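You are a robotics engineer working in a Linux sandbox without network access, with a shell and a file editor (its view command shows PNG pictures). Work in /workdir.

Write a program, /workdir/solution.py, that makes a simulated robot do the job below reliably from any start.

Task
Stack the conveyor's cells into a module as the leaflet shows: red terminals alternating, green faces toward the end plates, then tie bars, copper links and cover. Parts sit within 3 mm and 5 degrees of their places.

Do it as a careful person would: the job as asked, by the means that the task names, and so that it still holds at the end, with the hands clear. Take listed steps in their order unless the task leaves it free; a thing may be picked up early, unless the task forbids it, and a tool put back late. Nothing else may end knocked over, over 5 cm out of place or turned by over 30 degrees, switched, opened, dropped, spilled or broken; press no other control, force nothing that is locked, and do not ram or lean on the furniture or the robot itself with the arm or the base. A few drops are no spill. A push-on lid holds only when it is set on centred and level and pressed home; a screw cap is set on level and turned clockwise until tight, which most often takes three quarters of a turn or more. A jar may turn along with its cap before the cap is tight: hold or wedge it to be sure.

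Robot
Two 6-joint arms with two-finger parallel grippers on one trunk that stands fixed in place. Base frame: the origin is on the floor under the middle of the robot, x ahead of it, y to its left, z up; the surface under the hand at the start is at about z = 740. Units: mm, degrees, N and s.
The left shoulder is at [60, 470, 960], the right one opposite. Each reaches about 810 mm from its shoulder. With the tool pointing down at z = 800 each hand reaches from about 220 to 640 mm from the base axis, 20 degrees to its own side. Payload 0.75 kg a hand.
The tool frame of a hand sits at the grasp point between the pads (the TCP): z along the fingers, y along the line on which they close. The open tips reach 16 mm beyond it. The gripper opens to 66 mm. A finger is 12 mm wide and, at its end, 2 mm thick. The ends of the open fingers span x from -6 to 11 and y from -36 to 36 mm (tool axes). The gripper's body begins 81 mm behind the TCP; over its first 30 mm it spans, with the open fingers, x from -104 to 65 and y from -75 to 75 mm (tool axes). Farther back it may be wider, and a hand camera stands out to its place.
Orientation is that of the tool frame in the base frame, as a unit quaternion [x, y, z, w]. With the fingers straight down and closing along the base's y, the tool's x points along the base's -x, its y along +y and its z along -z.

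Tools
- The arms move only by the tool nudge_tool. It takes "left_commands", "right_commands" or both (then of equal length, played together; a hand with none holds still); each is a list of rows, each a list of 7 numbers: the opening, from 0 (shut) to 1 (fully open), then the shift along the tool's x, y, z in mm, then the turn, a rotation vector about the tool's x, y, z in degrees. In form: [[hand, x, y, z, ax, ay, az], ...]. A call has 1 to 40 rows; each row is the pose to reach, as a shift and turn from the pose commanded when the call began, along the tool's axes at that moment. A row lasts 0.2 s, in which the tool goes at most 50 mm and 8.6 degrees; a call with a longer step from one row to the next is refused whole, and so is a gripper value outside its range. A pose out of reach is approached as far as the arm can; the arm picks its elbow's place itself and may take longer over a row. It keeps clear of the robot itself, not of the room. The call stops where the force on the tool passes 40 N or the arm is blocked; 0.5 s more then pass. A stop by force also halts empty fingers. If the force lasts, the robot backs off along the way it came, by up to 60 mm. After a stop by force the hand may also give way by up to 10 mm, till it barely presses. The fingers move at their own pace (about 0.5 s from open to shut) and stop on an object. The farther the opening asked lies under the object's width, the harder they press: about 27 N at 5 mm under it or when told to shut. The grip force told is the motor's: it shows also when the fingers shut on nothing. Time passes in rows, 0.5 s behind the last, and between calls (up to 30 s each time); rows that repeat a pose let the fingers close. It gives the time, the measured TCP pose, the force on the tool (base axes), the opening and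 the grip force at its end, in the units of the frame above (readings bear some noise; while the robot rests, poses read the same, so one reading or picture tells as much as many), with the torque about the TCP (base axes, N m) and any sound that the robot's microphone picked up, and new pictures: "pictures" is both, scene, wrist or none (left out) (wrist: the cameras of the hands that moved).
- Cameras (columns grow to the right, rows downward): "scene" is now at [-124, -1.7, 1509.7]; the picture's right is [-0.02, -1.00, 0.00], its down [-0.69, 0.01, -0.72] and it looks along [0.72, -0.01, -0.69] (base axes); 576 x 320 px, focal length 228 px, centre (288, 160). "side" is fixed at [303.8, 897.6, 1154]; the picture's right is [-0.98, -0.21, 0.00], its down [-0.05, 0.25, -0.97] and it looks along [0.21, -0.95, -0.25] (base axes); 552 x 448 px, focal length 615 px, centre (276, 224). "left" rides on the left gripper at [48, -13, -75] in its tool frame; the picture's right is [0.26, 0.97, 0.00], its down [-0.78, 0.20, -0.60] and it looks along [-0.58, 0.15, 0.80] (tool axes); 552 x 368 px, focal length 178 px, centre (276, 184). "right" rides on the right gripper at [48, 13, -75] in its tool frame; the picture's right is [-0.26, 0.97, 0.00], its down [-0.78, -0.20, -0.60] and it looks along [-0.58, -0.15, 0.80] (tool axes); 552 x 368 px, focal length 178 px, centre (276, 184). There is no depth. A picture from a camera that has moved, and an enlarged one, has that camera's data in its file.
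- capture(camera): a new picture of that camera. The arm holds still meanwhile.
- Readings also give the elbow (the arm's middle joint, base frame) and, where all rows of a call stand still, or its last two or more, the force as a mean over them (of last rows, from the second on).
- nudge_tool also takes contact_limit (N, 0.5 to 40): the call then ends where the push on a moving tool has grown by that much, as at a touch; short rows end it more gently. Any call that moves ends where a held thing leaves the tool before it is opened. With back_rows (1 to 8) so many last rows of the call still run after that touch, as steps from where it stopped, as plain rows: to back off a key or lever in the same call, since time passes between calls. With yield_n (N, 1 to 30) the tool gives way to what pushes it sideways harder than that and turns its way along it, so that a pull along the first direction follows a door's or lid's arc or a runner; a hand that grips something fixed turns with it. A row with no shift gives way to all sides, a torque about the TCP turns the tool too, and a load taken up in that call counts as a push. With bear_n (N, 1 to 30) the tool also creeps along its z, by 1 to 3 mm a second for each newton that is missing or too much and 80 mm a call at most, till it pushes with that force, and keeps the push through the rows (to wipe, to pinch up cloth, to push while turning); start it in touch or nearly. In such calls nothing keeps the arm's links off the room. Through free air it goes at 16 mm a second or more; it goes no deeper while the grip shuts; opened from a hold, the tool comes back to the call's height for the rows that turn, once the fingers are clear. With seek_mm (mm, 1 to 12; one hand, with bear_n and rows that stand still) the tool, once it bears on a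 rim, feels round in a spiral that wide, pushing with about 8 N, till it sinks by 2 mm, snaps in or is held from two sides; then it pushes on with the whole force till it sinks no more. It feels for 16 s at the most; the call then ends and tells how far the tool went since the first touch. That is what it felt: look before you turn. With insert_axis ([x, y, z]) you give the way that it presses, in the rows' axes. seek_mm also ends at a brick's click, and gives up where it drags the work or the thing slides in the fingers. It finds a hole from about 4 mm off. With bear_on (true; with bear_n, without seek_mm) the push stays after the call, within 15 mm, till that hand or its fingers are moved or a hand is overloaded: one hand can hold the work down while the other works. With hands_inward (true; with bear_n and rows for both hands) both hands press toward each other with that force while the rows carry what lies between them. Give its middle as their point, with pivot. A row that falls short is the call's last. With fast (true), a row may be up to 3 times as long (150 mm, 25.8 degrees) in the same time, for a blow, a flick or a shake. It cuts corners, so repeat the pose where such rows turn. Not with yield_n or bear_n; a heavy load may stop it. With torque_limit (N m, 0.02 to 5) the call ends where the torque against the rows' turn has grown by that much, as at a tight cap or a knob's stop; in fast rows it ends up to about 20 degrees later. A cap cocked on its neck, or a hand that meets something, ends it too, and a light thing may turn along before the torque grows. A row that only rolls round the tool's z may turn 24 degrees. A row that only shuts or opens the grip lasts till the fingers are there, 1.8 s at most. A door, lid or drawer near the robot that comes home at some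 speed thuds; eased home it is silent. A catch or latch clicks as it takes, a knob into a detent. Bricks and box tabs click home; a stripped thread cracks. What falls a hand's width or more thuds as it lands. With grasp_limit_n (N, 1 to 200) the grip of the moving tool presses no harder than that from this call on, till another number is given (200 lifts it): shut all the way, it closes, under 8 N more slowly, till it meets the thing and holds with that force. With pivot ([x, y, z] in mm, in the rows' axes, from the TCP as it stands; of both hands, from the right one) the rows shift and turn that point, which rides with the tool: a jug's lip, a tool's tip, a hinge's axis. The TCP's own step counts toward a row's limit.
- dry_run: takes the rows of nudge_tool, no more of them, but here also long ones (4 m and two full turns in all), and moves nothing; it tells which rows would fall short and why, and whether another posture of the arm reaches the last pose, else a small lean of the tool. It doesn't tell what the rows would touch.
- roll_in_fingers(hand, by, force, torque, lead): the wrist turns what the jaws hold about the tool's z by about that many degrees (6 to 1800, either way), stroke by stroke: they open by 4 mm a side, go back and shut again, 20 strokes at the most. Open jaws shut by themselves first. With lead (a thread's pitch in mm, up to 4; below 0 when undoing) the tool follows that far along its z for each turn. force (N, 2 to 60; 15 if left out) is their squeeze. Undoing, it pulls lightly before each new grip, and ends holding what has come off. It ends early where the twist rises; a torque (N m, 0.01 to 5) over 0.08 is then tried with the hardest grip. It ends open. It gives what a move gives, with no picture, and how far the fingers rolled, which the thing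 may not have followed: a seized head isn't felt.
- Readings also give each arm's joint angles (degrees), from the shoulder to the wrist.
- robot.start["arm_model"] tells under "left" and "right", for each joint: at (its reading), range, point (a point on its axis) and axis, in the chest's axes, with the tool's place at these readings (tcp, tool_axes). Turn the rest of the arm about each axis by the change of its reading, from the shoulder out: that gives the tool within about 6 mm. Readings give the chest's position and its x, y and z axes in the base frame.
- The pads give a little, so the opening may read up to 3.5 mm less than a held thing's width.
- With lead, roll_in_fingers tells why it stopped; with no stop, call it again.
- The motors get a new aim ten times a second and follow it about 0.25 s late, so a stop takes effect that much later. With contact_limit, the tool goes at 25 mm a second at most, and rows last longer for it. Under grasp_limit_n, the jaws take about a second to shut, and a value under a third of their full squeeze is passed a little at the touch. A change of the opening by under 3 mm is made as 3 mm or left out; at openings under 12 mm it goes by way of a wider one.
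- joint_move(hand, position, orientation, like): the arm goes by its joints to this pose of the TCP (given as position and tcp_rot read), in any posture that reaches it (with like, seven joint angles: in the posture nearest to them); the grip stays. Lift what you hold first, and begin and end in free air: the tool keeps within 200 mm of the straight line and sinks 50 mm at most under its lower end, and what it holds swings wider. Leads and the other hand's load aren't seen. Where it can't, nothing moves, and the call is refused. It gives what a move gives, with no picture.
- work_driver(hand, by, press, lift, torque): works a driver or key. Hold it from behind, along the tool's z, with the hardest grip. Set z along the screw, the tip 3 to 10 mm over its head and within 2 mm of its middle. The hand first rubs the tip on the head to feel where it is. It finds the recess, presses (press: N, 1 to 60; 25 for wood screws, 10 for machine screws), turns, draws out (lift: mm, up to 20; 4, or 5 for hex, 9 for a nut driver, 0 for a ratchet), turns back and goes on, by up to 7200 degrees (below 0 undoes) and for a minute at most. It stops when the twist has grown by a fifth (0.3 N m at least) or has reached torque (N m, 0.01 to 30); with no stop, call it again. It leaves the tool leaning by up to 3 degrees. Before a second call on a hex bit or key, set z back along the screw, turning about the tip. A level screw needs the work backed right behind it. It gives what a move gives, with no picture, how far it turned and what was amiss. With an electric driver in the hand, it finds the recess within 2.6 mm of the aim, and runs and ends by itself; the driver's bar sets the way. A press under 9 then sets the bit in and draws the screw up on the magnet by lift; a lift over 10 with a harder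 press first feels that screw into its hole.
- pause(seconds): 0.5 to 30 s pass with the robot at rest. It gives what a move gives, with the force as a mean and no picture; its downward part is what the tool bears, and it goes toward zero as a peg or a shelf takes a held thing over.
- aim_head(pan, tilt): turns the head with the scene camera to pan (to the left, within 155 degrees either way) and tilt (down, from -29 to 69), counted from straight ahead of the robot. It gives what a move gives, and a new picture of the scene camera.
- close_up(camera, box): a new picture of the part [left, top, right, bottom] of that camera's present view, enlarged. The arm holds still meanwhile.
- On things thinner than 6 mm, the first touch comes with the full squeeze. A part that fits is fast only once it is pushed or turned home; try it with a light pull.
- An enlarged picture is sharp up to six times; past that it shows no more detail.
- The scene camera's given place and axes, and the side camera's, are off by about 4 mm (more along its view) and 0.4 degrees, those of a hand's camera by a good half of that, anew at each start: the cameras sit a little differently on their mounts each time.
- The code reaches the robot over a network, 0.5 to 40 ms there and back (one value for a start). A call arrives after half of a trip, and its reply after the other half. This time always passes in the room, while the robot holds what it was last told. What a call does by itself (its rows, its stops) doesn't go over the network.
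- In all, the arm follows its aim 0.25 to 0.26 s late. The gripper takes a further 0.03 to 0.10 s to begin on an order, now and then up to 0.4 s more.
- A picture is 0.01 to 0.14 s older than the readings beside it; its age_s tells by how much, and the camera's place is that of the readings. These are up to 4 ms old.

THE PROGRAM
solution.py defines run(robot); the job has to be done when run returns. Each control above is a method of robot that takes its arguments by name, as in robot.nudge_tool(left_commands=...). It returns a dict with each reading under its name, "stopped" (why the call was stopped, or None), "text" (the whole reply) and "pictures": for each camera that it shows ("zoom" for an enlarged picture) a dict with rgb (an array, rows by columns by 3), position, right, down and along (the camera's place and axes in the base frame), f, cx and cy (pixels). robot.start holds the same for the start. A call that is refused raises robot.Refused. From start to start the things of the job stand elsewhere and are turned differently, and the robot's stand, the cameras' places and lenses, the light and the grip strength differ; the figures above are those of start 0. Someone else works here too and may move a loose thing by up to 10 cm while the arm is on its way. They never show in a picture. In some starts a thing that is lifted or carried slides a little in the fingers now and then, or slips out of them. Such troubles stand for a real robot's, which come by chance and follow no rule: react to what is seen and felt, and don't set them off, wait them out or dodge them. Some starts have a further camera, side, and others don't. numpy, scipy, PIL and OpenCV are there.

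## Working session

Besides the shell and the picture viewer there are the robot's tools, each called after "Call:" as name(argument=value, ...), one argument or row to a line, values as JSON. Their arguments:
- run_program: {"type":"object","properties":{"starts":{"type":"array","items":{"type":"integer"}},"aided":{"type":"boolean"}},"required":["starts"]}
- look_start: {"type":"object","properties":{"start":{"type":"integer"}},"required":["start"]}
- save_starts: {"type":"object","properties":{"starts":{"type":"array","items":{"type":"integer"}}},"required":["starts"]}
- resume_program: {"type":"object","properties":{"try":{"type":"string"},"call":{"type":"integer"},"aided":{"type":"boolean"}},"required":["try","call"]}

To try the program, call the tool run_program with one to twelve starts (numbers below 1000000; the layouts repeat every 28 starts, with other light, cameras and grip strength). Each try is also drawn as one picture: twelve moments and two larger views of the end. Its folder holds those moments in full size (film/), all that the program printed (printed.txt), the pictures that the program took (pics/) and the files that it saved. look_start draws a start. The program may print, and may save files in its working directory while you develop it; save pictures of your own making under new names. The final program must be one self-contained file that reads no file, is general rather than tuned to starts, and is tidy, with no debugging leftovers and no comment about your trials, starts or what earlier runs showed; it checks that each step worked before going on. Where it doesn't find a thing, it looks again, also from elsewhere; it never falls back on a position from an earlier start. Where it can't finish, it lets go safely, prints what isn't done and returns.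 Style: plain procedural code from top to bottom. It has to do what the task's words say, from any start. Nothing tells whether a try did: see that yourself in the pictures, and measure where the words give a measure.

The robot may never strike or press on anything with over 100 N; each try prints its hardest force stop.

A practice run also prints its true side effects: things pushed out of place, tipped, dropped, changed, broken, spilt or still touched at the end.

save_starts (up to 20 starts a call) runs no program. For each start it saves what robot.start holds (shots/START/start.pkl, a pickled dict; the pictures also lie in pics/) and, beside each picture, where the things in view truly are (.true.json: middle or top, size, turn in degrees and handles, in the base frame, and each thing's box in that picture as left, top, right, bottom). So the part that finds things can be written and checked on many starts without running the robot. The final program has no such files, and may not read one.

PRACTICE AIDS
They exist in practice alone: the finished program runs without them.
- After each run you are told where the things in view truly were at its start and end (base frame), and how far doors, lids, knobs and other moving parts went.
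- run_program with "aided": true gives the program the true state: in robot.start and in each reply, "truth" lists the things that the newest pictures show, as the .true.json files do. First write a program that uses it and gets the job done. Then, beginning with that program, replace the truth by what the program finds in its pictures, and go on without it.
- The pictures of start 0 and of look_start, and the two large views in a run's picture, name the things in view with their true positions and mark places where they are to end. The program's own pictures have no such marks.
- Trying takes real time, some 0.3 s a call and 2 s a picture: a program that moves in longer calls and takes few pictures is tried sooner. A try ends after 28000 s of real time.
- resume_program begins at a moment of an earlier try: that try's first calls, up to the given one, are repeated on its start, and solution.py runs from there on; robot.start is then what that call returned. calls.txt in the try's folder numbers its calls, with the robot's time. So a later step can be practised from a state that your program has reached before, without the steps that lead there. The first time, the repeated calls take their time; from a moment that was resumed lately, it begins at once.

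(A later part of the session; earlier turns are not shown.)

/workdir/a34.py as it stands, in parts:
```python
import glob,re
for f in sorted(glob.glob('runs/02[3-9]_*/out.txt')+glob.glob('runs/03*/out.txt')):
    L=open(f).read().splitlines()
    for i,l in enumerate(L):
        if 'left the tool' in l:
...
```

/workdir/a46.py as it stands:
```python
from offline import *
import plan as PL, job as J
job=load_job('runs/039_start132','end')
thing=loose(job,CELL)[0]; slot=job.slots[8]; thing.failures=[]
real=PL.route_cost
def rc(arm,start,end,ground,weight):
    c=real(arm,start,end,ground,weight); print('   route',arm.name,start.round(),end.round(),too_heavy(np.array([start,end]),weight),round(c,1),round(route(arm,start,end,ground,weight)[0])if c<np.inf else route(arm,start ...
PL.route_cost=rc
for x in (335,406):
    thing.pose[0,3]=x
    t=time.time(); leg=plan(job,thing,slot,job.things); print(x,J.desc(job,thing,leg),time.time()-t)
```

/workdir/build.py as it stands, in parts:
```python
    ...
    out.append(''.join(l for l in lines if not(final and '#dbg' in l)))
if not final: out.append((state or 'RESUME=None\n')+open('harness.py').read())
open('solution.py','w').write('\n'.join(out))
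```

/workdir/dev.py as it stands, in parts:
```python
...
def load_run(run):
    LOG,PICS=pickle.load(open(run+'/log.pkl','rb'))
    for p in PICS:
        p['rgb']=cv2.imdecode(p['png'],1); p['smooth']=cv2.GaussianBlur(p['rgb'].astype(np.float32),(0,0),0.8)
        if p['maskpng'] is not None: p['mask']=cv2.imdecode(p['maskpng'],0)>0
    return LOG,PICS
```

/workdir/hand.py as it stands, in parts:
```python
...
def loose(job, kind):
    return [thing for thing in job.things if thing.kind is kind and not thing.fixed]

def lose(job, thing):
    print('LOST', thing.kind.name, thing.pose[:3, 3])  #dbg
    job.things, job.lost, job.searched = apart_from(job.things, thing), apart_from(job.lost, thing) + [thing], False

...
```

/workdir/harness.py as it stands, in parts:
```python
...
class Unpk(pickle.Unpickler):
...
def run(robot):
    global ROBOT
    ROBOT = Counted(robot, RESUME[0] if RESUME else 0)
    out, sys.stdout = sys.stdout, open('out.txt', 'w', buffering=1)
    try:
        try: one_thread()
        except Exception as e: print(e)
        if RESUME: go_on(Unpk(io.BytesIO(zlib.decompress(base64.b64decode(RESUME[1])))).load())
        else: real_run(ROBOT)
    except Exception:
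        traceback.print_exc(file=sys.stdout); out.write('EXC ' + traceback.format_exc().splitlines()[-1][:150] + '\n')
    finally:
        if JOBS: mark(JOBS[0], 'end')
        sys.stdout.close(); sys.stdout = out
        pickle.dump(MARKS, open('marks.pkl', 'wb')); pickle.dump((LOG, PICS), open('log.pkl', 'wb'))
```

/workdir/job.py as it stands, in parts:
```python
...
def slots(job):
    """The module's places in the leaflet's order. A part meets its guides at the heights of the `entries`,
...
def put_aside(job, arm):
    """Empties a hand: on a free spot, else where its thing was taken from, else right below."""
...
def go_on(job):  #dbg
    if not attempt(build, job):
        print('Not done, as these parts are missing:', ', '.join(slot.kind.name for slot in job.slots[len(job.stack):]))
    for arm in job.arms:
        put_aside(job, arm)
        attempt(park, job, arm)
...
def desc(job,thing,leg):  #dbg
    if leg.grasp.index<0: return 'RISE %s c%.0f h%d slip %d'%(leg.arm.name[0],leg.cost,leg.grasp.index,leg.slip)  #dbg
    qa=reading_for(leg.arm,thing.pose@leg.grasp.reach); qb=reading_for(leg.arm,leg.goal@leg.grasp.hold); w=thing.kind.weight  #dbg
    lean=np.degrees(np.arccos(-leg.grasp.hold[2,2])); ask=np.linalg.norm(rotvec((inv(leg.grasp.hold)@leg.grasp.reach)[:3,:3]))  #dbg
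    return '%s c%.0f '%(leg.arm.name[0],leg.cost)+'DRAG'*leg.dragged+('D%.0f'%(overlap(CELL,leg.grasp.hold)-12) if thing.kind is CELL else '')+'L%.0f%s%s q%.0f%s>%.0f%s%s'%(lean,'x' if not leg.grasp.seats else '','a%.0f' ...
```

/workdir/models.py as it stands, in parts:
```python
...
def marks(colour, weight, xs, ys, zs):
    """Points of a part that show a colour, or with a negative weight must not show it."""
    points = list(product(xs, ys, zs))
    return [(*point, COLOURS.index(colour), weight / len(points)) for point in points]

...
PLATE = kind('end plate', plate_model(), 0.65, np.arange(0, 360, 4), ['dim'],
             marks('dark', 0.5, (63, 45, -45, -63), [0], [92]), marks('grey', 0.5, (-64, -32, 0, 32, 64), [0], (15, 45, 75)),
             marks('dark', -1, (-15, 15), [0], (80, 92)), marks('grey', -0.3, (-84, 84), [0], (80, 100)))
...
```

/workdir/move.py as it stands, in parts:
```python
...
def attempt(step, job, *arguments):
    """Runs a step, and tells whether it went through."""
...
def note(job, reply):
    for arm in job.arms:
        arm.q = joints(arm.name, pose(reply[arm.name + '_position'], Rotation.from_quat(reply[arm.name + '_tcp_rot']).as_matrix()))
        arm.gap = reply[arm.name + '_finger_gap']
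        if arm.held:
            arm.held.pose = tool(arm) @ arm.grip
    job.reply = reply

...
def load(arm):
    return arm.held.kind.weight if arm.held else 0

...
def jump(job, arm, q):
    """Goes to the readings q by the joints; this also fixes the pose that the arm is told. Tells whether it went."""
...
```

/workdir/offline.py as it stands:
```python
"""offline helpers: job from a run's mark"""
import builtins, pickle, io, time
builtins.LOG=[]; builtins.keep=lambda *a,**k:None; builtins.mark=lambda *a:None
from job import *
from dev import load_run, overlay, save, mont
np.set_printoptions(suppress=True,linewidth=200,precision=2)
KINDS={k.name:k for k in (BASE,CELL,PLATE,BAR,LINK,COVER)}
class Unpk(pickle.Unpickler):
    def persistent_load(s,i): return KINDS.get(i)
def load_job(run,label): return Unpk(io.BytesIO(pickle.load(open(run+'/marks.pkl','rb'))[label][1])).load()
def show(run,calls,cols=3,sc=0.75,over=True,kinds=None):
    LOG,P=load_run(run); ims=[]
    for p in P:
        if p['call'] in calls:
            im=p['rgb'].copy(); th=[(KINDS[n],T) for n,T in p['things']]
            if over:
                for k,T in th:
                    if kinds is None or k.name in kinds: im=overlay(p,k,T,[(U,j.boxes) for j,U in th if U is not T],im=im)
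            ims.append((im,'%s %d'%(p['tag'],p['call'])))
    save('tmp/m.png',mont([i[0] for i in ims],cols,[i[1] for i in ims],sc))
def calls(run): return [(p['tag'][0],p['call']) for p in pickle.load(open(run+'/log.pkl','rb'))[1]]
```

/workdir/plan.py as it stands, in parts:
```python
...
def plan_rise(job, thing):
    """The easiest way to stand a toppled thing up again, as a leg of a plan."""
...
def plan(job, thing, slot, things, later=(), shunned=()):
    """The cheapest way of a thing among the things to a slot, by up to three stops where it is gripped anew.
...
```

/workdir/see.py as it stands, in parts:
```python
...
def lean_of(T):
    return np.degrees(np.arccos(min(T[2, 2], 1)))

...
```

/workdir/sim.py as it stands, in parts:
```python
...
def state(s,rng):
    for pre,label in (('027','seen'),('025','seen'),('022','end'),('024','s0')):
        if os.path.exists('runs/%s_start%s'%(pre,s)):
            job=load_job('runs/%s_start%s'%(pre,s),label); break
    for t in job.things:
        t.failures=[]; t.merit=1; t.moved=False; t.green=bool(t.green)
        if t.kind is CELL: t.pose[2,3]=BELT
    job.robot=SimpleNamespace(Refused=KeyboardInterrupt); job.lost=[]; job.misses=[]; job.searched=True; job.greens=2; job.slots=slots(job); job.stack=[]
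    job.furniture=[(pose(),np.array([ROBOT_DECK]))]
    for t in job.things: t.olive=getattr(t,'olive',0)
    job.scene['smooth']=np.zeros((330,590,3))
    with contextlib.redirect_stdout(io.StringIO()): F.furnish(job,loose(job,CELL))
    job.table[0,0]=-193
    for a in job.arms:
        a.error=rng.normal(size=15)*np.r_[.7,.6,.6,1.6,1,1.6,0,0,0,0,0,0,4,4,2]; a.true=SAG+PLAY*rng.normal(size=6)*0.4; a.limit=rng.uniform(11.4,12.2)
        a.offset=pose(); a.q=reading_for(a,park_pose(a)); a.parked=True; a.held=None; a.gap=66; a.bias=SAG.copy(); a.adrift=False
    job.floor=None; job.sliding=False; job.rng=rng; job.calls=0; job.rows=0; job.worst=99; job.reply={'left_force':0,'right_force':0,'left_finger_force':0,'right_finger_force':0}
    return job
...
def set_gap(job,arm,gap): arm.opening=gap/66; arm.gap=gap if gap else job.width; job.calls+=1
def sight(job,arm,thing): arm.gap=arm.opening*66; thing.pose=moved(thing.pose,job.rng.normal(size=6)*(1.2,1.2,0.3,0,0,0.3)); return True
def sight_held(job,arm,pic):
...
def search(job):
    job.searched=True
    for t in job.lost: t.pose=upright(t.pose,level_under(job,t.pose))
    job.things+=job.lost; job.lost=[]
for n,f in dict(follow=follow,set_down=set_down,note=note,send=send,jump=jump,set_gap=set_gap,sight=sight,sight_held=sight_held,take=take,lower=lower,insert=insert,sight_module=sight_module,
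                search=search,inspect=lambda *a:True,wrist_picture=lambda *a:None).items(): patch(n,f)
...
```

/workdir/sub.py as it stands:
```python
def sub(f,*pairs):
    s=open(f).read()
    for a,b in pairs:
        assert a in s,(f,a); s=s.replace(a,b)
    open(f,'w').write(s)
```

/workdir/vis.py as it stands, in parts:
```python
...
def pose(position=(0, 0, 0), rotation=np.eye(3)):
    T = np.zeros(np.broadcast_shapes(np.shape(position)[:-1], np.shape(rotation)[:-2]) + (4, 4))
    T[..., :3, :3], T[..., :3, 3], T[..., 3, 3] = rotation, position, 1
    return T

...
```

```bash
cd /workdir && cat > e2.py <<'E'
from sub import sub
sub('offline.py', ("def load_job(run,label): return Unpk(io.BytesIO(pickle.load(open(run+'/marks.pkl','rb'))[label][1])).load()",
"""def load_job(run,label):
    job=Unpk(io.BytesIO(pickle.load(open(run+'/marks.pkl','rb'))[label][1])).load()
    for t in job.things+getattr(job,'lost',[]): t.stops=getattr(t,'stops',[])
    return job"""))
sub('harness.py', ("        if RESUME: go_on(Unpk(io.BytesIO(zlib.decompress(base64.b64decode(RESUME[1])))).load())\n",
"""        if RESUME:
            job = Unpk(io.BytesIO(zlib.decompress(base64.b64decode(RESUME[1])))).load()
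            for t in job.things + job.lost: t.stops = getattr(t, 'stops', [])
            go_on(job)
"""))
sub('sim.py', ("""    for pre,label in (('027','seen'),('025','seen'),('022','end'),('024','s0')):
        if os.path.exists('runs/%s_start%s'%(pre,s)):
            job=load_job('runs/%s_start%s'%(pre,s),label); break
""", """    import glob
    run=sorted(r for r in glob.glob('runs/0*_start%s'%s) if 'seen' in pickle.load(open(r+'/marks.pkl','rb')))[-1]
    job=load_job(run,'seen')
"""), ("t.moved=False;", "t.stops=[];"), ("job.rng.normal(size=6)*(1.2,1.2,0.3,0,0,0.3)); return True", "job.rng.normal(size=6)*(1.2,1.2,0.3,0,0,0.3))"),
("    job.things+=job.lost; job.lost=[]\n", "    job.things+=job.lost; job.lost=[]\n"))
E
python3 e2.py; python3 - <<'E'
import glob,pickle,os,re
best={}
for r in sorted(glob.glob('runs/0*_start*')):
    if not os.path.exists(r+'/marks.pkl'): continue
    m=pickle.load(open(r+'/marks.pkl','rb'))
    if 'seen' in m:
        s=int(r.split('start')[1]); best.setdefault(s%28,[]).append((r[5:8],s))
for k in sorted(best): print(k,best[k][-3:])
E
sed -i 's/def rc(arm,start,end,ground,weight):/def rc(job,arm,start,end,ground,weight):/; s/real(arm,/real(job,arm,/; s/route(arm,/route(job,arm,/g' a46.py; python3 a46.py 2>&1 | cut -c1-200 | tail -30; grep PLAN runs/039_start132/out.txt | tail -22
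```

```text
0 [('039', 112)]
1 [('032', 29)]
2 [('031', 2), ('039', 114)]
3 [('039', 115)]
4 [('029', 4), ('030', 32), ('034', 60)]
5 [('027', 5), ('029', 5), ('039', 117)]
6 [('026', 6), ('030', 6), ('039', 118)]
7 [('030', 7), ('039', 119)]
8 [('032', 36), ('034', 64), ('038', 36)]
9 [('025', 9), ('026', 9), ('039', 121)]
10 [('025', 10), ('032', 38)]
11 [('029', 11), ('030', 39), ('038', 39)]
12 [('036', 68), ('038', 12), ('038', 68)]
13 [('036', 69), ('038', 13), ('038', 69)]
14 [('025', 14), ('032', 42)]
15 [('026', 15), ('039', 127)]
16 [('025', 16), ('032', 44)]
17 [('025', 17), ('039', 129)]
18 [('025', 18), ('034', 46)]
19 [('032', 47), ('034', 75)]
20 [('025', 20), ('031', 20), ('039', 132)]
21 [('034', 49), ('036', 49), ('038', 49)]
22 [('025', 22), ('031', 22), ('039', 134)]
23 [('032', 51), ('036', 51), ('038', 51)]
24 [('039', 136)]
25 [('025', 25)]
26 [('034', 54)]
27 [('032', 55)]
   route right [ 62.  55.  42.   3.  76. -15.] [  43.   58.   39.   -7.  102. -133.] [ True  True] inf -7.398700978965962
   route right [ 63.  52.  46.   1.  73. 146.] [43. 54. 44. -4. 98. 47.] [ True  True] inf 6.835340164211402
   route right [ 62.  55.  40.   4.  78. -25.] [  44.   58.   36.   -7.  104. -133.] [ True  True] inf -21.181964781126567
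   route right [ 63.  53.  47.   1.  72. -34.] [  43.   58.   39.   -7.  102. -133.] [ True  True] 6.1 14
   route right [ 64.  53.  46.  -2.  73. -12.] [  43.   58.   39.   -7.  102. -133.] [ True  True] 10.5 10
   route right [ 63.  52.  45.  -0.  75. 157.] [ 43.  54.  42.  -4. 100.  47.] [ True  True] inf -0.8972910319491803
   route right [ 62.  54.  41.   3.  77. 165.] [ 44.  58.  36.  -7. 104.  47.] [ True  True] inf -15.424084774577636
   route right [ 63.  52.  46.   1.  73. -34.] [  43.   54.   44.   -4.   98. -133.] [ True  True] inf 6.835340164212198
   route right [ 65.  50.  51.  -6.  68. 160.] [ 43.  58.  39.  -7. 102.  47.] [ True  True] 1.8 32
   route right [ 62.  54.  41.   3.  77. -15.] [  44.   58.   36.   -7.  104. -133.] [ True  True] inf -15.424084774578091
   route right [ 63.  52.  45.  -0.  75. -23.] [  43.   54.   42.   -4.  100. -133.] [ True  True] inf -0.8972910319489529
   route right [ 65.  50.  50.  -6.  69. 160.] [43. 54. 44. -4. 98. 47.] [ True  True] 1.7 27
   route right [ 65.  50.  51.  -6.  68. -20.] [  43.   58.   39.   -7.  102. -133.] [ True  True] 1.8 32
   route right [ 64.  53.  45.  -2.  74. -12.] [  44.   58.   36.   -7.  104. -133.] [ True  True] inf 3.340478255772041
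   route right [ 63.  52.  45.   1.  75. 146.] [ 43.  54.  42.  -4. 100.  47.] [ True  True] inf -0.008244246788535747
   route right [ 65.  50.  50.  -6.  69. -20.] [  43.   54.   44.   -4.   98. -133.] [ True  True] 1.7 27
   route right [ 64.  50.  53.  -3.  66. 149.] [ 43.  58.  39.  -7. 102.  47.] [ True  True] 1.9 40
   route right [ 60.  48.  56.   9.  63. 151.] [ -2.  52.  54.  -7.  87. -28.] [ True  True] 2.9 23
   route right [ 59.  44.  66.  15.  51. 146.] [ -0.  59.  41. -10. 100. -27.] [ True  True] 3.5 36
   route right [ 62.  46.  60.   4.  59. 154.] [ -2.  52.  54.  -7.  87. -28.] [ True  True] 3.5 40
   route right [ 60.  48.  55.   9.  64. 151.] [ -2.  51.  54.  -7.  88. -28.] [ True  True] 2.9 19
   route right [ 60.  48.  56.   9.  63. -29.] [ -2.  52.  54.  -7.  87. 152.] [ True  True] 2.8 42
   route right [ 59.  51.  51.  14.  68. 149.] [ -2.  52.  54.  -7.  87. -28.] [ True  True] inf 2.211697920887218
   route left [ 54.  29.  90.   6.  53. 143.] [ 48.  35.  73.   6.  64. 137.] [False  True] 0.2 28
335 l c16 D49L8 q29>37H(-49,307,50) 2.1029129028320312
   route left [ 36.  27. 102.  64.  38.  80.] [ 66.  62.  38. -44.  50. -84.] [False  True] 2.0 23
   route left [35. 29. 99. 62. 43. 85.] [ 66.  62.  38. -44.  50. -84.] [False  True] 2.1 23
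   route left [ 37.  26. 105.  68.  34.  74.] [ 66.  62.  38. -44.  50. -84.] [False  True] 2.0 23
   route left [ 43.  31.  89.  23.  45. 121.] [ 50.  21. 101.  22.  41. 128.] [False False] 0.2 28
406 l c15 D47L23 q31>24(-121,307,50) 1.0428502559661865
PLAN l c14 D46L30 q30>55H(-121,307,50) cell [406.2  63.9 790. ]
PLAN r c9 D48L15 q48H>52Ht21/56 cell [334.28  64.26 790.  ]
PLAN l c21 D12L30 q51H>56H(-139,88,0) cell [551.08  64.15 790.  ]
PLAN r c7 D49L8 q30>51Ht21/57 cell [ 318.49 -154.37  740.  ]
PLAN l c19 D28L30 q37H>57H(-139,88,0) cell [551.77 230.26 790.  ]
PLAN r c8 D49L8 q30>46Ht21/67 cell [ 315.8  -152.47  740.  ]
PLAN l c16 D49L8 q29>37H(-121,307,50) cell [480.21 230.42 790.  ]
PLAN l c16 D49L8 q29>37H(-49,307,50) cell [335.47  65.33 790.  ]
PLAN l c15 D47L23 q31>24(-121,307,50) cell [406.61  65.73 790.  ]
PLAN l c16 D49L8 q29>37H(-49,307,50) cell [335.47  66.13 790.  ]
PLAN l c15 D46L30 q30>22(-121,307,50) cell [406.82  64.95 790.  ]
PLAN l c16 D49L8 q29>37H(-49,307,50) cell [336.21  64.68 790.  ]
PLAN l c15 D46L30 q30>22(-121,307,50) cell [407.07  65.55 790.  ]
PLAN l c16 D49L8 q29>37H(-49,307,50) cell [335.65  65.75 790.  ]
PLAN l c15 D47L23 q31>24(-121,307,50) cell [406.34  66.29 790.  ]
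PLAN l c16 D49L8 q29>37H(-49,307,50) cell [333.59  66.4  790.  ]
PLAN l c15 D46L30 q30>22(-121,307,50) cell [406.26  64.18 790.  ]
PLAN l c16 D49L8 q29>37H(-49,307,50) cell [335.39  66.46 790.  ]
PLAN l c15 D46L30 q30>22(-121,307,50) cell [406.3   65.64 790.  ]
PLAN l c16 D49L8 q29>37H(-49,307,50) cell [335.28  66.49 790.  ]
PLAN l c15 D46L30 q30>22(-121,307,50) cell [406.35  64.84 790.  ]
PLAN l c16 D49L8 q29>37H(-49,307,50) cell [335.82  66.27 790.  ]
```

```bash
cd /workdir && cat > a50.py <<'E'
from offline import *
import plan as PL, job as J
job=load_job('runs/039_start132','end')
thing=loose(job,CELL)[0]; slot=job.slots[8]; thing.failures=[]
thing.pose[:2,3]=480.2,230.4
for k in range(8):
    t=time.time(); leg=plan(job,thing,slot,job.things); print(thing.pose[:3,3],J.desc(job,thing,leg),time.time()-t)
    if leg.last: break
    thing.pose=leg.goal; thing.stops.append(leg.goal)
job=load_job('runs/039_start117','end')
thing=max(loose(job,PLATE),key=lambda t:lean_of(t.pose)); leg=plan_rise(job,thing); print(J.desc(job,thing,leg) if leg.cost<np.inf else 'inf')
E
python3 a50.py; grep -n -E "^==|PLAN|FOUND|LOST|carry:" runs/039_start117/out.txt | cut -c1-150 | head -50; cat runs/039_start117/calls.txt | sed -n 60,100p | cut -c1-100
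```

```text
[480.2 230.4 790. ] l c14 D49L8 q34>37H(-121,307,50) 0.9473586082458496
[336.21  64.28 790.  ] r c16 D49L8a10 q50H>59Ht18/41 1.7022733688354492
RISE r c11 h-2 slip -45
4:== start call 0 t 0 wall 0 cpu 3 {}
11:== seen call 9 t 9 wall 43 cpu 13 {'joint_move': 7, 'aim_head': 2, 'close_up': 5}
45:== s0 call 38 t 86 wall 156 cpu 23 {'joint_move': 7, 'aim_head': 2, 'close_up': 23, 'nudge_tool': 70}
48:PLAN r c11 L45x q40>11(21,-36,24) end plate [ 667.77 -293.13  740.  ]
64:PLAN r c5 L8 q28>22 end plate [ 476.97 -277.52  764.  ]
75:carry: the part has slipped out of the fingers
77:LOST end plate [ 471.44 -322.08  817.17]
87:FOUND end plate [ 471.33 -302.61  764.09] 0 [  -0.11   19.46  -53.08    0.79    0.13 -161.45]
90:PLAN r c5 L8 q26>22 end plate [ 471.33 -302.61  764.09]
101:carry: the part has slipped out of the fingers
103:LOST end plate [ 461.95 -366.78  831.  ]
389:PLAN r c17 L0 q58>34(22,-336,0) copper link [ 588.27 -261.17  740.  ]
398:carry: the part has slipped out of the fingers
400:LOST copper link [ 587.64 -261.48  762.46]
410:FOUND end plate [ 410.57 -412.17  769.13] 91 [-51.37 -45.39 -61.87 -60.31  81.09 -76.48]
415:FOUND copper link [ 586.13 -264.24  739.96] 0 [ -1.51  -2.76 -22.5   -0.15   0.33 179.03]
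418:PLAN r c18 L52a10 q49H>58(22,-456,0) end plate [ 603.09 -121.23  740.  ]
429:carry: the part has slipped out of the fingers
431:LOST end plate [ 606.13 -122.07  819.01]
441:FOUND end plate [ 605.68 -118.93  740.17] 0 [ -0.46   3.14 -78.84   6.86   5.5  179.68]
444:PLAN r c16 L37x q51H>55(-19,54,24) end plate [ 605.68 -118.93  740.17]
459:PLAN r c5 L8 q31>22 end plate [ 440.89 -190.44  764.  ]
539:carry: the end plate does not go in
549:PLAN r c5 L8 q30>22 end plate [ 457.37 -218.    764.  ]
632:carry: the end plate does not go in
642:PLAN r c5 L15 q37>27 end plate [ 478.6  -219.61  764.  ]
725:carry: the end plate does not go in
735:PLAN r c5 L0 q24>18 end plate [ 436.72 -219.64  764.  ]
809:carry: the end plate does not go in
819:PLAN r c5 L15 q34>27 end plate [ 458.64 -219.54  764.  ]
902:carry: the end plate does not go in
912:PLAN r c6 L0 q27>18 end plate [ 458.03 -220.49  764.  ]
986:carry: the end plate does not go in
996:PLAN r c6 L23 q22>32 end plate [ 458.65 -219.18  764.  ]
1067:carry: the end plate does not go in
1077:PLAN r c6 L8 q28>13 end plate [ 478.15 -219.29  764.  ]
1151:carry: the end plate does not go in
1161:PLAN r c6 L8 q31>13 end plate [ 459.07 -217.47  764.  ]
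1244:carry: the end plate does not go in
1255:PLAN r c7 L30 q41>38 end plate [ 455.63 -221.47  764.  ]
1335:carry: the end plate does not go in
1346:== end call 1213 t 2225 wall 4124 cpu 299 {'joint_move': 16, 'aim_head': 2, 'close_up': 380, 'nudge_tool': 3346}
60 135.1 s nudge_tool
61 135.1 s close_up
62 137.5 s nudge_tool
63 138.4 s nudge_tool
64 141.1 s nudge_tool
65 143.2 s nudge_tool
66 143.9 s joint_move
67 148.5 s nudge_tool
68 148.5 s close_up
69 148.5 s close_up
70 148.5 s close_up
71 148.5 s close_up
72 164.8 s nudge_tool
73 164.8 s close_up
74 167.2 s nudge_tool
75 168.4 s nudge_tool
76 169.5 s nudge_tool
77 170.6 s nudge_tool
78 171.5 s nudge_tool
79 173.6 s nudge_tool
80 173.6 s close_up
81 177.5 s nudge_tool
82 178.4 s nudge_tool
83 181.2 s nudge_tool
84 183.3 s nudge_tool
85 184.1 s joint_move
86 188.2 s nudge_tool
87 188.2 s close_up
88 188.2 s close_up
89 188.2 s close_up
90 188.2 s close_up
91 209.5 s nudge_tool
92 209.5 s close_up
93 215.5 s nudge_tool
94 215.5 s close_up
95 223.2 s nudge_tool
96 223.2 s close_up
97 229.3 s nudge_tool
98 229.3 s close_up
99 237.9 s nudge_tool
100 237.9 s close_up
```

```bash
cd /workdir && ls -t exp_*.py | head -3; cat $(ls -t exp_*.py | head -1); cat build.py mk; sed -n 90,104p runs/039_start117/out.txt | cut -c1-200; python3 - <<'E'
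from offline import *
LOG,P=load_run('runs/039_start117')
for p in P:
    if 55<p['call']<92: print(p['tag'],p['call'],[ (n,T[:3,3].round().tolist()) for n,T in p['things'] if n=='end plate'])
E
sed -n 1,200p runs/039_start117/calls.txt | sed -n 74,92p
```

```text
exp_h.py
exp_g.py
exp_f.py
def topple(job, thing, slot, angle, where=None):
    leg = plan(job, thing, slot, job.things, [job.base]) if where is None else None
    if where is not None:
        global spots
        real = spots; spots = lambda *a: np.array([job.base.pose @ pose((*where[:2], where[2]), turn(yaw * Z)) for yaw in (where[3], where[3] + 180)])
        leg = plan(job, thing, slot, job.things, [job.base]); spots = real
    arm = leg.arm
    print('TOPPLE', desc(job, thing, leg), angle)
    make_room(job, arm)
    take(job, arm, thing, leg.grasp)
    goal = leg.goal if where is not None else arm.source
    if where is not None: convey(job, arm, lifted(goal, 20) @ inv(arm.grip))
    lower(job, arm, goal)
    angle *= -np.sign(goal[0, 1])      # positive: toward +x
    glide(job, arm, lifted(tipped(thing.kind, goal, angle), 1) @ inv(arm.grip), learn=False)
    arm.held = None
    set_gap(job, arm, 50)
    glide(job, arm, lifted(tool(arm), 30), backed(lifted(tool(arm), 60), 50), learn=False)
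    thing.pose = lifted(goal, 20)
    lose(job, thing); search(job)

def recover(job, label):
    mark(job, label)
    for _ in range(3):
        if not raise_fallen(job): break
    print('STATE', [(t.kind.name, t.pose[:3, 3].round().tolist(), round(lean_of(t.pose))) for t in job.things if t.moved], len(job.lost))

def go_on(job):
    cells = sorted(loose(job, CELL), key=lambda c: (round(c.pose[1, 3] / 100), c.pose[0, 3]))
    print([c.pose[:3, 3].round().tolist() for c in cells], job.base.pose[:3, 3])
    front = sorted(loose(job, CELL), key=lambda c: c.pose[1, 3])[:4]; front.sort(key=lambda c: c.pose[0, 3])
    attempt(topple, job, front[0], job.slots[2], 22); recover(job, 'lean')
    attempt(topple, job, front[0], job.slots[2], 22, (-170, 90, 0, 90)); recover(job, 'table')
"""build.py [-final] [-resume runs/NNN_startS label] files...  -> solution.py"""
import sys,re,pickle,base64,zlib
args=sys.argv[1:]; final='-final' in args; args=[a for a in args if a!='-final']; state=''
if '-resume' in args:
    i=args.index('-resume'); run,label=args[i+1:i+3]; del args[i:i+3]
    marks=pickle.load(open(run+'/marks.pkl','rb')); calls,blob=marks[label]
    state='RESUME=(%d,%r)\n'%(calls,base64.b64encode(zlib.compress(blob))); print('resume at call',calls)
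out=[]
for f in args:
    lines=[l for l in open(f) if not re.match(r'from (vis|arm|models|body|see|move|plan|task|hand|find|job) import',l)]
    out.append(''.join(l for l in lines if not(final and '#dbg' in l)))
if not final: out.append((state or 'RESUME=None\n')+open('harness.py').read())
open('solution.py','w').write('\n'.join(out))
#!/bin/sh
python3 build.py "$@" vis.py models.py arm.py see.py move.py plan.py hand.py find.py job.py
PLAN r c5 L8 q26>22 end plate [ 471.33 -302.61  764.09]
  travel right 25.0 [[-12.0, 99.0, 92.0], [-12.0, 99.0, 92.0], [23.0, 83.0, 79.0], [23.0, 83.0, 79.0]] 
  sight 0.92 [ 0.45 -0.99 -0.77 -0.15  0.08 -0.06]
  hunt 0 [-0.79  0.84  1.68  0.1  -0.05  0.07]
  hunt 3 [-1.01 -0.4  -0.89  0.06 -0.37  0.19]
  gap 7.8 21.7 [ 0.7   0.94  1.    0.35 -0.16 -0.05]
  held 0.93 [ 0.07  0.34 -0.29 -0.03  0.34 -0.14] [0.48 0.42 0.27 0.29 0.3  0.09] 1 7.8
  routes [(26, 16), (26, 19), (26, 18), (23, 11), (23, 14), (23, 11)]
  travel right 23.0 [[25.0, 86.0, 75.0], [24.0, 86.0, 75.0], [17.0, 90.0, 81.0], [18.0, 91.0, 79.0]] 
   >> 81 nudge_tool stopped in row 12 (right hand): the held thing left the tool; the commanded pose is now the measured one
STOP [ 462.5  -367.08  948.34] [13.93 17.03 88.88  1.95 80.96  9.72] 0.0
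carry: the part has slipped out of the fingers
FAILED
LOST end plate [ 461.95 -366.78  831.  ]
  travel right 274.0 [[13.0, 73.0, 98.0], [13.0, 73.0, 98.0], [-11.0, 99.0, 93.0], [-11.0, 99.0, 93.0]] 
right 56 [('end plate', [477.0, -278.0, 764.0]), ('end plate', [603.0, -121.0, 740.0])]
right 61 [('end plate', [476.0, -277.0, 787.0]), ('end plate', [603.0, -121.0, 740.0])]
scene 68 [('end plate', [603.0, -121.0, 740.0])]
scene 69 [('end plate', [603.0, -121.0, 740.0])]
scene 70 [('end plate', [603.0, -121.0, 740.0])]
scene 71 [('end plate', [603.0, -121.0, 740.0])]
right 73 [('end plate', [603.0, -121.0, 740.0]), ('end plate', [471.0, -303.0, 764.0])]
right 80 [('end plate', [603.0, -121.0, 740.0]), ('end plate', [472.0, -304.0, 786.0])]
scene 87 [('end plate', [603.0, -121.0, 740.0])]
scene 88 [('end plate', [603.0, -121.0, 740.0])]
scene 89 [('end plate', [603.0, -121.0, 740.0])]
scene 90 [('end plate', [603.0, -121.0, 740.0])]
74 167.2 s nudge_tool
75 168.4 s nudge_tool
76 169.5 s nudge_tool
77 170.6 s nudge_tool
78 171.5 s nudge_tool
79 173.6 s nudge_tool
80 173.6 s close_up
81 177.5 s nudge_tool
82 178.4 s nudge_tool
83 181.2 s nudge_tool
84 183.3 s nudge_tool
85 184.1 s joint_move
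86 188.2 s nudge_tool
87 188.2 s close_up
88 188.2 s close_up
89 188.2 s close_up
90 188.2 s close_up
91 209.5 s nudge_tool
92 209.5 s close_up
```

```bash
cd /workdir && cat > exp_i.py <<'E'
def go_on(job):
    global LAST
    LAST = 1
    note(job, ROBOT.start)
    arm = job.arms[1]; arm.adrift, arm.parked, arm.opening = True, False, 0.5
    job.arms[0].adrift = True
    jump(job, job.arms[0], job.arms[0].q); job.arms[0].parked = False
    jump(job, arm, arm.q)
    plate = max(loose(job, PLATE), key=lambda t: t.pose[0, 3])
    plate.pose = pose((461.95, -366.78, 831), job.base.pose[:3, :3]); plate.stops = [plate.pose]
    lose(job, plate)
    attempt(build, job)
    for arm in job.arms:
        put_aside(job, arm)
        attempt(park, job, arm)
E
python3 build.py -resume runs/039_start117 s0 vis.py models.py arm.py see.py move.py plan.py hand.py find.py job.py exp_i.py && python3 -c "import ast;ast.parse(open('solution.py').read())"; (./simall.sh "1" "112 114 115 117 118 119 121 127 129 132 134 136" > /dev/null 2>&1 &)
```

```text
resume at call 38
```

Call:
resume_program(
  try="039_start117",
  call=85,
)

```text
start 117: the program ran to its end; ended at 558 s after 94 calls; force stops 0; side effects: none; picture: runs/040_start117/film.png
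truly, at the start (base frame, mm): green-faced short cell middle [333.0, 67.0, 842.0], turned -180.0 degrees; short cell middle [405.0, 67.0, 842.0], turned -180.0 degrees; short cell middle [477.0, 67.0, 842.0], turned -180.0 degrees; short cell middle [549.0, 67.0, 842.0], turned -180.0 degrees; short cell middle [333.0, 233.0, 842.0], turned -180.0 degrees; short cell middle [405.0, 233.0, 842.0], turned -180.0 degrees; short cell middle [549.0, 233.0, 842.0], turned -180.0 degrees; green-faced short cell middle [477.0, 233.0, 842.0], turned -180.0 degrees; eared end plate middle [661.0, -292.0, 802.0], turned -11.0 degrees; tie bar middle [389.0, -544.0, 745.0], turned -92.0 degrees; eared end plate middle [598.0, -120.0, 802.0], turned -2.0 degrees; tie bar middle [430.0, -647.0, 745.0], turned -91.0 degrees; copper link middle [582.0, -260.0, 745.0], turned 63.0 degrees; copper link middle [444.0, -451.0, 745.0], turned -113.0 degrees; copper link middle [316.0, -761.0, 745.0], turned -42.0 degrees; copper link middle [302.0, -521.0, 745.0], turned -81.0 degrees
truly, at the end (base frame, mm): green-faced short cell middle [333.0, 67.0, 842.0], turned -180.0 degrees; short cell middle [405.0, 67.0, 842.0], turned -180.0 degrees; short cell middle [477.0, 67.0, 842.0], turned -180.0 degrees; short cell middle [549.0, 67.0, 842.0], turned -180.0 degrees; short cell middle [333.0, 233.0, 842.0], turned -180.0 degrees; short cell middle [405.0, 233.0, 842.0], turned -180.0 degrees; short cell middle [549.0, 233.0, 842.0], turned -180.0 degrees; green-faced short cell middle [477.0, 233.0, 842.0], turned -180.0 degrees; eared end plate middle [465.0, -424.0, 768.0], turned 83.0 degrees; tie bar middle [389.0, -544.0, 745.0], turned -92.0 degrees; eared end plate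 middle [598.0, -120.0, 802.0], turned -2.0 degrees; tie bar middle [430.0, -647.0, 745.0], turned -91.0 degrees; copper link middle [580.0, -260.0, 745.0], turned 63.0 degrees; copper link middle [452.0, -461.0, 745.0], turned -138.0 degrees; copper link middle [316.0, -761.0, 745.0], turned -42.0 degrees; copper link middle [302.0, -521.0, 745.0], turned -81.0 degrees
EXC IndexError: index 0 is out of bounds for axis 1 with size 0
```

```bash
cd /workdir; cut -c1-190 runs/040_start117/out.txt | tail -80; cat tmp/sA.txt tmp/sB.txt
```

```text
  travel left 163.0 [[-11.0, 99.0, 92.0], [-11.0, 99.0, 92.0], [45.0, 38.0, 84.0], [45.0, 38.0, 84.0]] 
  trace 0.3 [ 0.68 -0.5 ] [ 460. -375.  764.] [0. 0.] [ 462. -367.  764.] [0. 0.] [-0.44] [0.]
  trace 0.3 [0.43 0.2 ] [ 314. -314.  740.] [-0.  0.] [ 299. -320.  740.] [0. 0.] [0.26] [0.02]
  trace 5 [ 0.5 -0.4] [ 461. -364.  764.] [0.04 0.04] [ 462. -367.  764.] [0. 0.] [-0.44] [0.]
  trace 5 [ 0.37 -0.66] [ 463. -366.  834.] [ 0.06 -0.04] [ 462. -367.  831.] [0. 0.] [-0.74] [-0.]
  trace 5 [0.37 0.9 ] [ 292. -318.  798.] [ 0.08 -0.04] [ 299. -320.  803.] [0. 0.] [0.95] [0.08]
  trace 5 [0.52 0.97] [ 321. -362.  788.] [-0.54 -0.07] [ 322. -360.  787.] [0.64 0.  ] [0.95] [-0.]
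  trace 5 [0.43 0.75] [ 312. -317.  795.] [0.19 0.06] [ 311. -317.  801.] [ 0.04 -0.14] [0.86] [0.05]
  trace 5 [0.45 0.98] [ 311. -312.  786.] [0.3  0.43] [ 309. -313.  792.] [0.21 0.4 ] [0.99] [-0.]
  trace 5 [0.6  0.57] [ 285. -389.  770.] [-0.23 -0.97] [ 292. -395.  773.] [-0.34 -0.86] [0.82] [0.]
  trace 5 [0.59 0.61] [ 291. -354.  774.] [0.3  0.95] [ 296. -356.  773.] [0.34 0.85] [0.87] [0.]
  outlook end plate 18.9 17.9
PLAN r c17 L0 q58>34(22,-336,0) copper link [ 588.27 -261.17  740.  ]
  travel left 157.0 [[46.0, 39.0, 84.0], [46.0, 39.0, 84.0], [-11.0, 99.0, 92.0], [-11.0, 99.0, 92.0]] 
  travel right 41.0 [[-12.0, 99.0, 93.0], [-12.0, 99.0, 93.0], [53.0, 53.0, 74.0], [53.0, 53.0, 74.0]] 
  sight 0.94 [-0.59 -0.08 -0.86 -0.01  0.02  0.08]
  hunt 0 [0.79 0.49 2.22 0.15 0.02 0.05]
  hunt 2 [ 0.67  0.4  -0.38 -0.03  0.32  0.04]
  gap 19.6 22.0 [ 0.15  0.15  0.08 -0.49  0.31 -0.04]
   >> 122 nudge_tool stopped in row 7 (right hand): the held thing left the tool; the commanded pose is now the measured one
STOP [ 587.19 -261.66  776.15] [ 21.69  55.41  54.92   0.6   69.76 -39.18] 0.0
carry: the part has slipped out of the fingers
FAILED
LOST copper link [ 587.11 -261.95  758.87]
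  travel right 113.0 [[48.0, 50.0, 80.0], [48.0, 50.0, 80.0], [-11.0, 99.0, 93.0], [-11.0, 99.0, 93.0]] 
  trace 0.3 [ 0.56 -0.09] [ 427. -312.  764.] [0. 0.] [ 462. -367.  764.] [0. 0.] [0.25] [-0.01]
  trace 0.3 [0.42 0.4 ] [ 451. -391.  740.] [0.   0.01] [ 441. -390.  740.] [0. 0.] [0.49] [0.06]
  trace 5 [0.45 0.26] [ 462. -363.  770.] [-0.26  0.01] [ 462. -367.  764.] [0. 0.] [0.25] [-0.01]
  trace 5 [0.32 0.14] [ 448. -362.  819.] [-0.1  -0.24] [ 462. -367.  831.] [0. 0.] [0.09] [0.]
  trace 5 [0.37 0.43] [ 420. -402.  768.] [-0.05 -0.01] [ 441. -390.  764.] [0. 0.] [0.51] [0.09]
  trace 5 [0.35 0.38] [ 419. -370.  800.] [-0.73  0.17] [ 424. -373.  793.] [0.72 0.  ] [0.5] [0.21]
  trace 5 [0.42 0.5 ] [ 401. -402.  774.] [0.12 0.83] [ 396. -385.  768.] [-0.17 -0.75] [0.76] [0.]
  trace 5 [0.37 0.53] [ 400. -373.  774.] [ 0.19 -0.84] [ 406. -370.  775.] [-0.06  0.75] [0.72] [0.]
  trace 5 [0.4 0.4] [ 411. -436.  790.] [ 0.23 -0.97] [ 424. -410.  788.] [ 0.32 -0.95] [0.67] [0.12]
  trace 5 [0.41 0.58] [ 397. -383.  777.] [-0.09  0.91] [ 407. -370.  773.] [0.04 0.91] [0.76] [0.]
Traceback (most recent call last):
  File "solution.py", line 1978, in run
    go_on(job)
    ~~~~~^^^^^
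  File "solution.py", line 1921, in go_on
    attempt(build, job)
    ~~~~~~~^^^^^^^^^^^^
  File "solution.py", line 558, in attempt
    step(job, *arguments)
    ~~~~^^^^^^^^^^^^^^^^^
  File "solution.py", line 1886, in build
    need(fill(job, slot), f'no {slot.kind.name} could be put in its place')
         ~~~~^^^^^^^^^^^
  File "solution.py", line 1852, in fill
    if clear_way(job, thing, slot, leg.cost):
       ~~~~~~~~~^^^^^^^^^^^^^^^^^^^^^^^^^^^^
  File "solution.py", line 1797, in clear_way
    if any(move_aside(job, *bar) for bar in barring):
       ~~~^^^^^^^^^^^^^^^^^^^^^^^^^^^^^^^^^^^^^^^^^^
  File "solution.py", line 1797, in <genexpr>
    if any(move_aside(job, *bar) for bar in barring):
           ~~~~~~~~~~^^^^^^^^^^^
  File "solution.py", line 1781, in move_aside
    transfer(job, thing, leg)
    ~~~~~~~~^^^^^^^^^^^^^^^^^
  File "solution.py", line 1771, in transfer
    search(job)
    ~~~~~~^^^^^
  File "solution.py", line 1672, in search
    recognise(job, overview(job) + scene_pictures(job, [thing.pose[:3, 3] for thing in job.lost if thing.merit], 450))
    ~~~~~~~~~^^^^^^^^^^^^^^^^^^^^^^^^^^^^^^^^^^^^^^^^^^^^^^^^^^^^^^^^^^^^^^^^^^^^^^^^^^^^^^^^^^^^^^^^^^^^^^^^^^^^^^^^^
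  File "solution.py", line 1652, in recognise
    track_down(job, pics, thing)
    ~~~~~~~~~~^^^^^^^^^^^^^^^^^^
  File "solution.py", line 1633, in track_down
    places = [resting_place(pics, bare, kind, below, *ranges, ground) for ranges in ATTITUDES[:None if kind.hinges else 2]]
              ~~~~~~~~~~~~~^^^^^^^^^^^^^^^^^^^^^^^^^^^^^^^^^^^^^^^^^^
  File "solution.py", line 1625, in resting_place
    order = np.argsort((np.linalg.norm(steps[:, :3], axis=1) + heights) / 1500 - coverage(bare, kind, poses) - 0.3 * marking(pics, kind, poses))[:24]
                                                                                                                     ~~~~~~~^^^^^^^^^^^^^^^^^^^
  File "solution.py", line 536, in marking
    facing = (unit(pics[0]['pose'][:3, 3] - points[:, 0]) * poses[:, :3, 2]).sum(1)
                                            ~~~~~~^^^^^^
IndexError: index 0 is out of bounds for axis 1 with size 0
== end call 132 t 558 wall 509 cpu 182 {'joint_move': 2, 'nudge_tool': 287, 'close_up': 37}
** 114:1 96s 18 legs 25 calls 498 P:r c18 DRAGL37x q54H>41H(201,38,0) | C:l c24 D28L37a10 q51H>64H(-139,97,0) | <K:r c6 L8 q36>12> Not done, as these parts are missing: copper link,
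** 117:1 104s 20 legs 30 calls 606 C:l c24 D12L30a5 q53H>59H(-159,83,0) | C:l c20 D28L30 q40H>64H(-139,83,0)
** 119:1 66s 20 legs 28 calls 502 P:l c36 L45a30 q52H>57H(21,17,24)
** 127:1 99s 20 legs 28 calls 512 P:r c33 DRAGL53a10 q62H>55H(141,10,0) | P:r c14 DRAGL23 q54H>45(141,-140,0)
** 132:1 121s 18 legs 26 calls 516 C:l c21 D39L23a5 q54H>63H(-159,88,0) | <K:r c6 L8 q34>22> Not done, as these parts are missing: copper link,
** 136:1 83s 20 legs 28 calls 550 P:r c42 L53a22 q59H>63H(161,38,0) | P:r c18 DRAGL37x q51H>31(141,-112,0) | P:r c14 DRAGL30x q52H>44H(161,-112,0)
** 112:1 94s 20 legs 31 calls 517 P:r c13 DRAGL30x q53H>28(141,-120,0) | P:r c14 DRAGL30x q52H>37(161,-120,0)
** 115:1 96s 18 legs 27 calls 518 <K:r c6 L8 q36>16> Not done, as these parts are missing: copper link,
** 118:1 71s 20 legs 26 calls 535 P:r c19 DRAGL45x q57H>33(142,-153,0) | P:r c28 DRAGL60a20 q64H>43(162,-123,0)
** 121:1 110s 20 legs 29 calls 525 P:r c19 DRAGL52a10 q64H>49(141,-78,0)
** 129:1 72s 20 legs 27 calls 481 P:r c18 DRAGL52x q59H>28(141,-129,0)
** 134:1 139s 20 legs 32 calls 603 P:r c20 L52x q47H>51(80,-182,0) | C:l c27 D12L38 q47H>62H(-139,89,0) | C:l c33 D12L38a14 q52H>62H(-139,89,0) | C:l c21 D38L37 q50H>64H(-139,89,0)
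```

```bash
cd /workdir && cut -c1-190 runs/040_start117/out.txt | head -34; python3 - <<'E'
from offline import *
print(calls('runs/040_start117'))
show('runs/040_start117',range(43,56),3,0.7,False)
E
```

```text
env {'OPENBLAS_NUM_THREADS': '1', 'OMP_NUM_THREADS': '1'} 2 2
scipy_openblas_set_num_threads 1
scipy_openblas_set_num_threads64_ 1
LOST end plate [ 461.95 -366.78  831.  ]
== s0 call 40 t 186 wall 1 cpu 2 {'joint_move': 1}
  travel left 324.0 [[-12.0, 99.0, 91.0], [-12.0, 99.0, 91.0], [-11.0, 99.0, 92.0], [-11.0, 99.0, 92.0]] 
  travel right 274.0 [[13.0, 73.0, 98.0], [13.0, 73.0, 98.0], [-11.0, 99.0, 93.0], [-11.0, 99.0, 93.0]] 
  trace 0.3 [ 0.57 -0.1 ] [ 427. -312.  764.] [-0. -0.] [ 462. -367.  764.] [0. 0.] [0.22] [-0.01]
  trace 0.3 [0.41 0.25] [ 409. -366.  764.] [-0.01 -0.  ] [ 438. -360.  764.] [0. 0.] [0.4] [0.24]
  trace 5 [0.47 0.22] [ 463. -364.  769.] [-0.26  0.01] [ 462. -367.  764.] [0. 0.] [0.22] [-0.01]
  trace 5 [0.33 0.11] [ 447. -362.  820.] [0.11 0.24] [ 462. -367.  831.] [0. 0.] [0.05] [0.]
  trace 5 [0.39 0.44] [ 427. -379.  766.] [-0.31  0.21] [ 438. -360.  764.] [0. 0.] [0.4] [0.24]
  trace 5 [0.34 0.34] [ 419. -368.  801.] [-0.74  0.16] [ 422. -372.  793.] [0.72 0.  ] [0.46] [0.2]
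  trace 5 [0.45 0.47] [ 401. -400.  774.] [0.08 0.83] [ 397. -383.  769.] [-0.14 -0.75] [0.69] [0.]
  trace 5 [0.39 0.61] [ 388. -381.  777.] [0.01 0.78] [ 388. -368.  770.] [0.08 0.76] [0.69] [0.]
  trace 5 [0.46 0.45] [ 410. -436.  786.] [ 0.03 -1.  ] [ 424. -410.  788.] [ 0.32 -0.95] [0.62] [0.12]
  trace 5 [0.46 0.56] [ 403. -378.  778.] [-0.03 -0.94] [ 410. -374.  772.] [0.02 0.92] [0.69] [0.]
  travel right 185.0 [[-12.0, 99.0, 92.0], [-12.0, 99.0, 92.0], [4.0, 103.0, 73.0], [4.0, 103.0, 73.0]] 
  trace 0.3 [0.5 0. ] [ 430. -364.  764.] [ 0. -0.] [ 462. -367.  764.] [0. 0.] [-0.02] [0.]
  trace 0.3 [ 0.23 -0.01] [ 442. -373.  740.] [ 0. -0.] [ 445. -391.  740.] [0. 0.] [-0.02] [0.11]
  trace 5 [ 0.36 -0.02] [ 452. -359.  758.] [ 0.08 -0.  ] [ 462. -367.  764.] [0. 0.] [-0.02] [0.]
  trace 5 [ 0.28 -0.04] [ 458. -366.  831.] [-0.01  0.18] [ 462. -367.  831.] [0. 0.] [-0.03] [-0.07]
  trace 5 [0.43 0.  ] [ 448. -387.  762.] [ 0.01 -0.05] [ 445. -391.  764.] [0. 0.] [-0.01] [0.37]
  trace 5 [ 0.44 -0.01] [ 425. -364.  770.] [0.08 0.02] [ 428. -366.  772.] [-0.11  0.  ] [-0.01] [0.38]
  trace 5 [ 0.46 -0.01] [ 461. -393.  757.] [-0.14  0.14] [ 468. -397.  756.] [ 0.2  -0.14] [0.] [0.38]
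  trace 5 [ 0.46 -0.  ] [ 437. -367.  766.] [-0.12  0.1 ] [ 439. -355.  766.] [-0.    0.14] [0.] [0.38]
  trace 5 [ 0.58 -0.2 ] [ 308. -391.  817.] [-0.11 -0.99] [ 322. -384.  816.] [-0.05 -1.  ] [0.3] [0.]
  trace 5 [ 0.36 -0.19] [ 346. -325.  787.] [ 0.25 -0.94] [ 341. -327.  789.] [-0.23  0.93] [0.18] [0.04]
  travel right 146.0 [[4.0, 103.0, 73.0], [4.0, 103.0, 73.0], [-12.0, 122.0, 70.0], [-12.0, 122.0, 70.0]] 
  trace 0.3 [ 0.49 -0.05] [ 426. -380.  764.] [-0. -0.] [ 462. -367.  764.] [0. 0.] [-0.01] [-0.07]
  trace 0.3 [0.54 0.01] [ 419. -365.  764.] [-0. -0.] [ 434. -364.  764.] [0. 0.] [0.03] [0.12]
  trace 5 [ 0.38 -0.  ] [ 456. -382.  761.] [0.03 0.02] [ 462. -367.  764.] [0. 0.] [-0.01] [-0.07]
  trace 5 [ 0.46 -0.07] [ 456. -373.  830.] [ 0.05 -0.13] [ 462. -367.  831.] [0. 0.] [-0.03] [0.12]
  trace 5 [ 0.51 -0.01] [ 425. -368.  763.] [-0.08 -0.04] [ 434. -364.  764.] [0. 0.] [0.03] [0.12]
[('s', 43), ('s', 44), ('s', 45), ('s', 46), ('r', 48), ('r', 50), ('r', 52), ('r', 54), ('r', 56), ('r', 58), ('r', 60), ('l', 63), ('l', 65), ('r', 68), ('r', 70), ('r', 72), ('r', 74), ('r', 76), ('r', 78), ('r', 80), ('l', 83), ('l', 85), ('r', 88), ('r', 90), ('r', 92), ('l', 95), ('r', 98), ('r', 100), ('r', 103), ('r', 106), ('r', 109), ('r', 111), ('l', 114), ('r', 117), ('s', 128), ('s', 129), ('s', 130), ('s', 131), ('s', 132)]
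```

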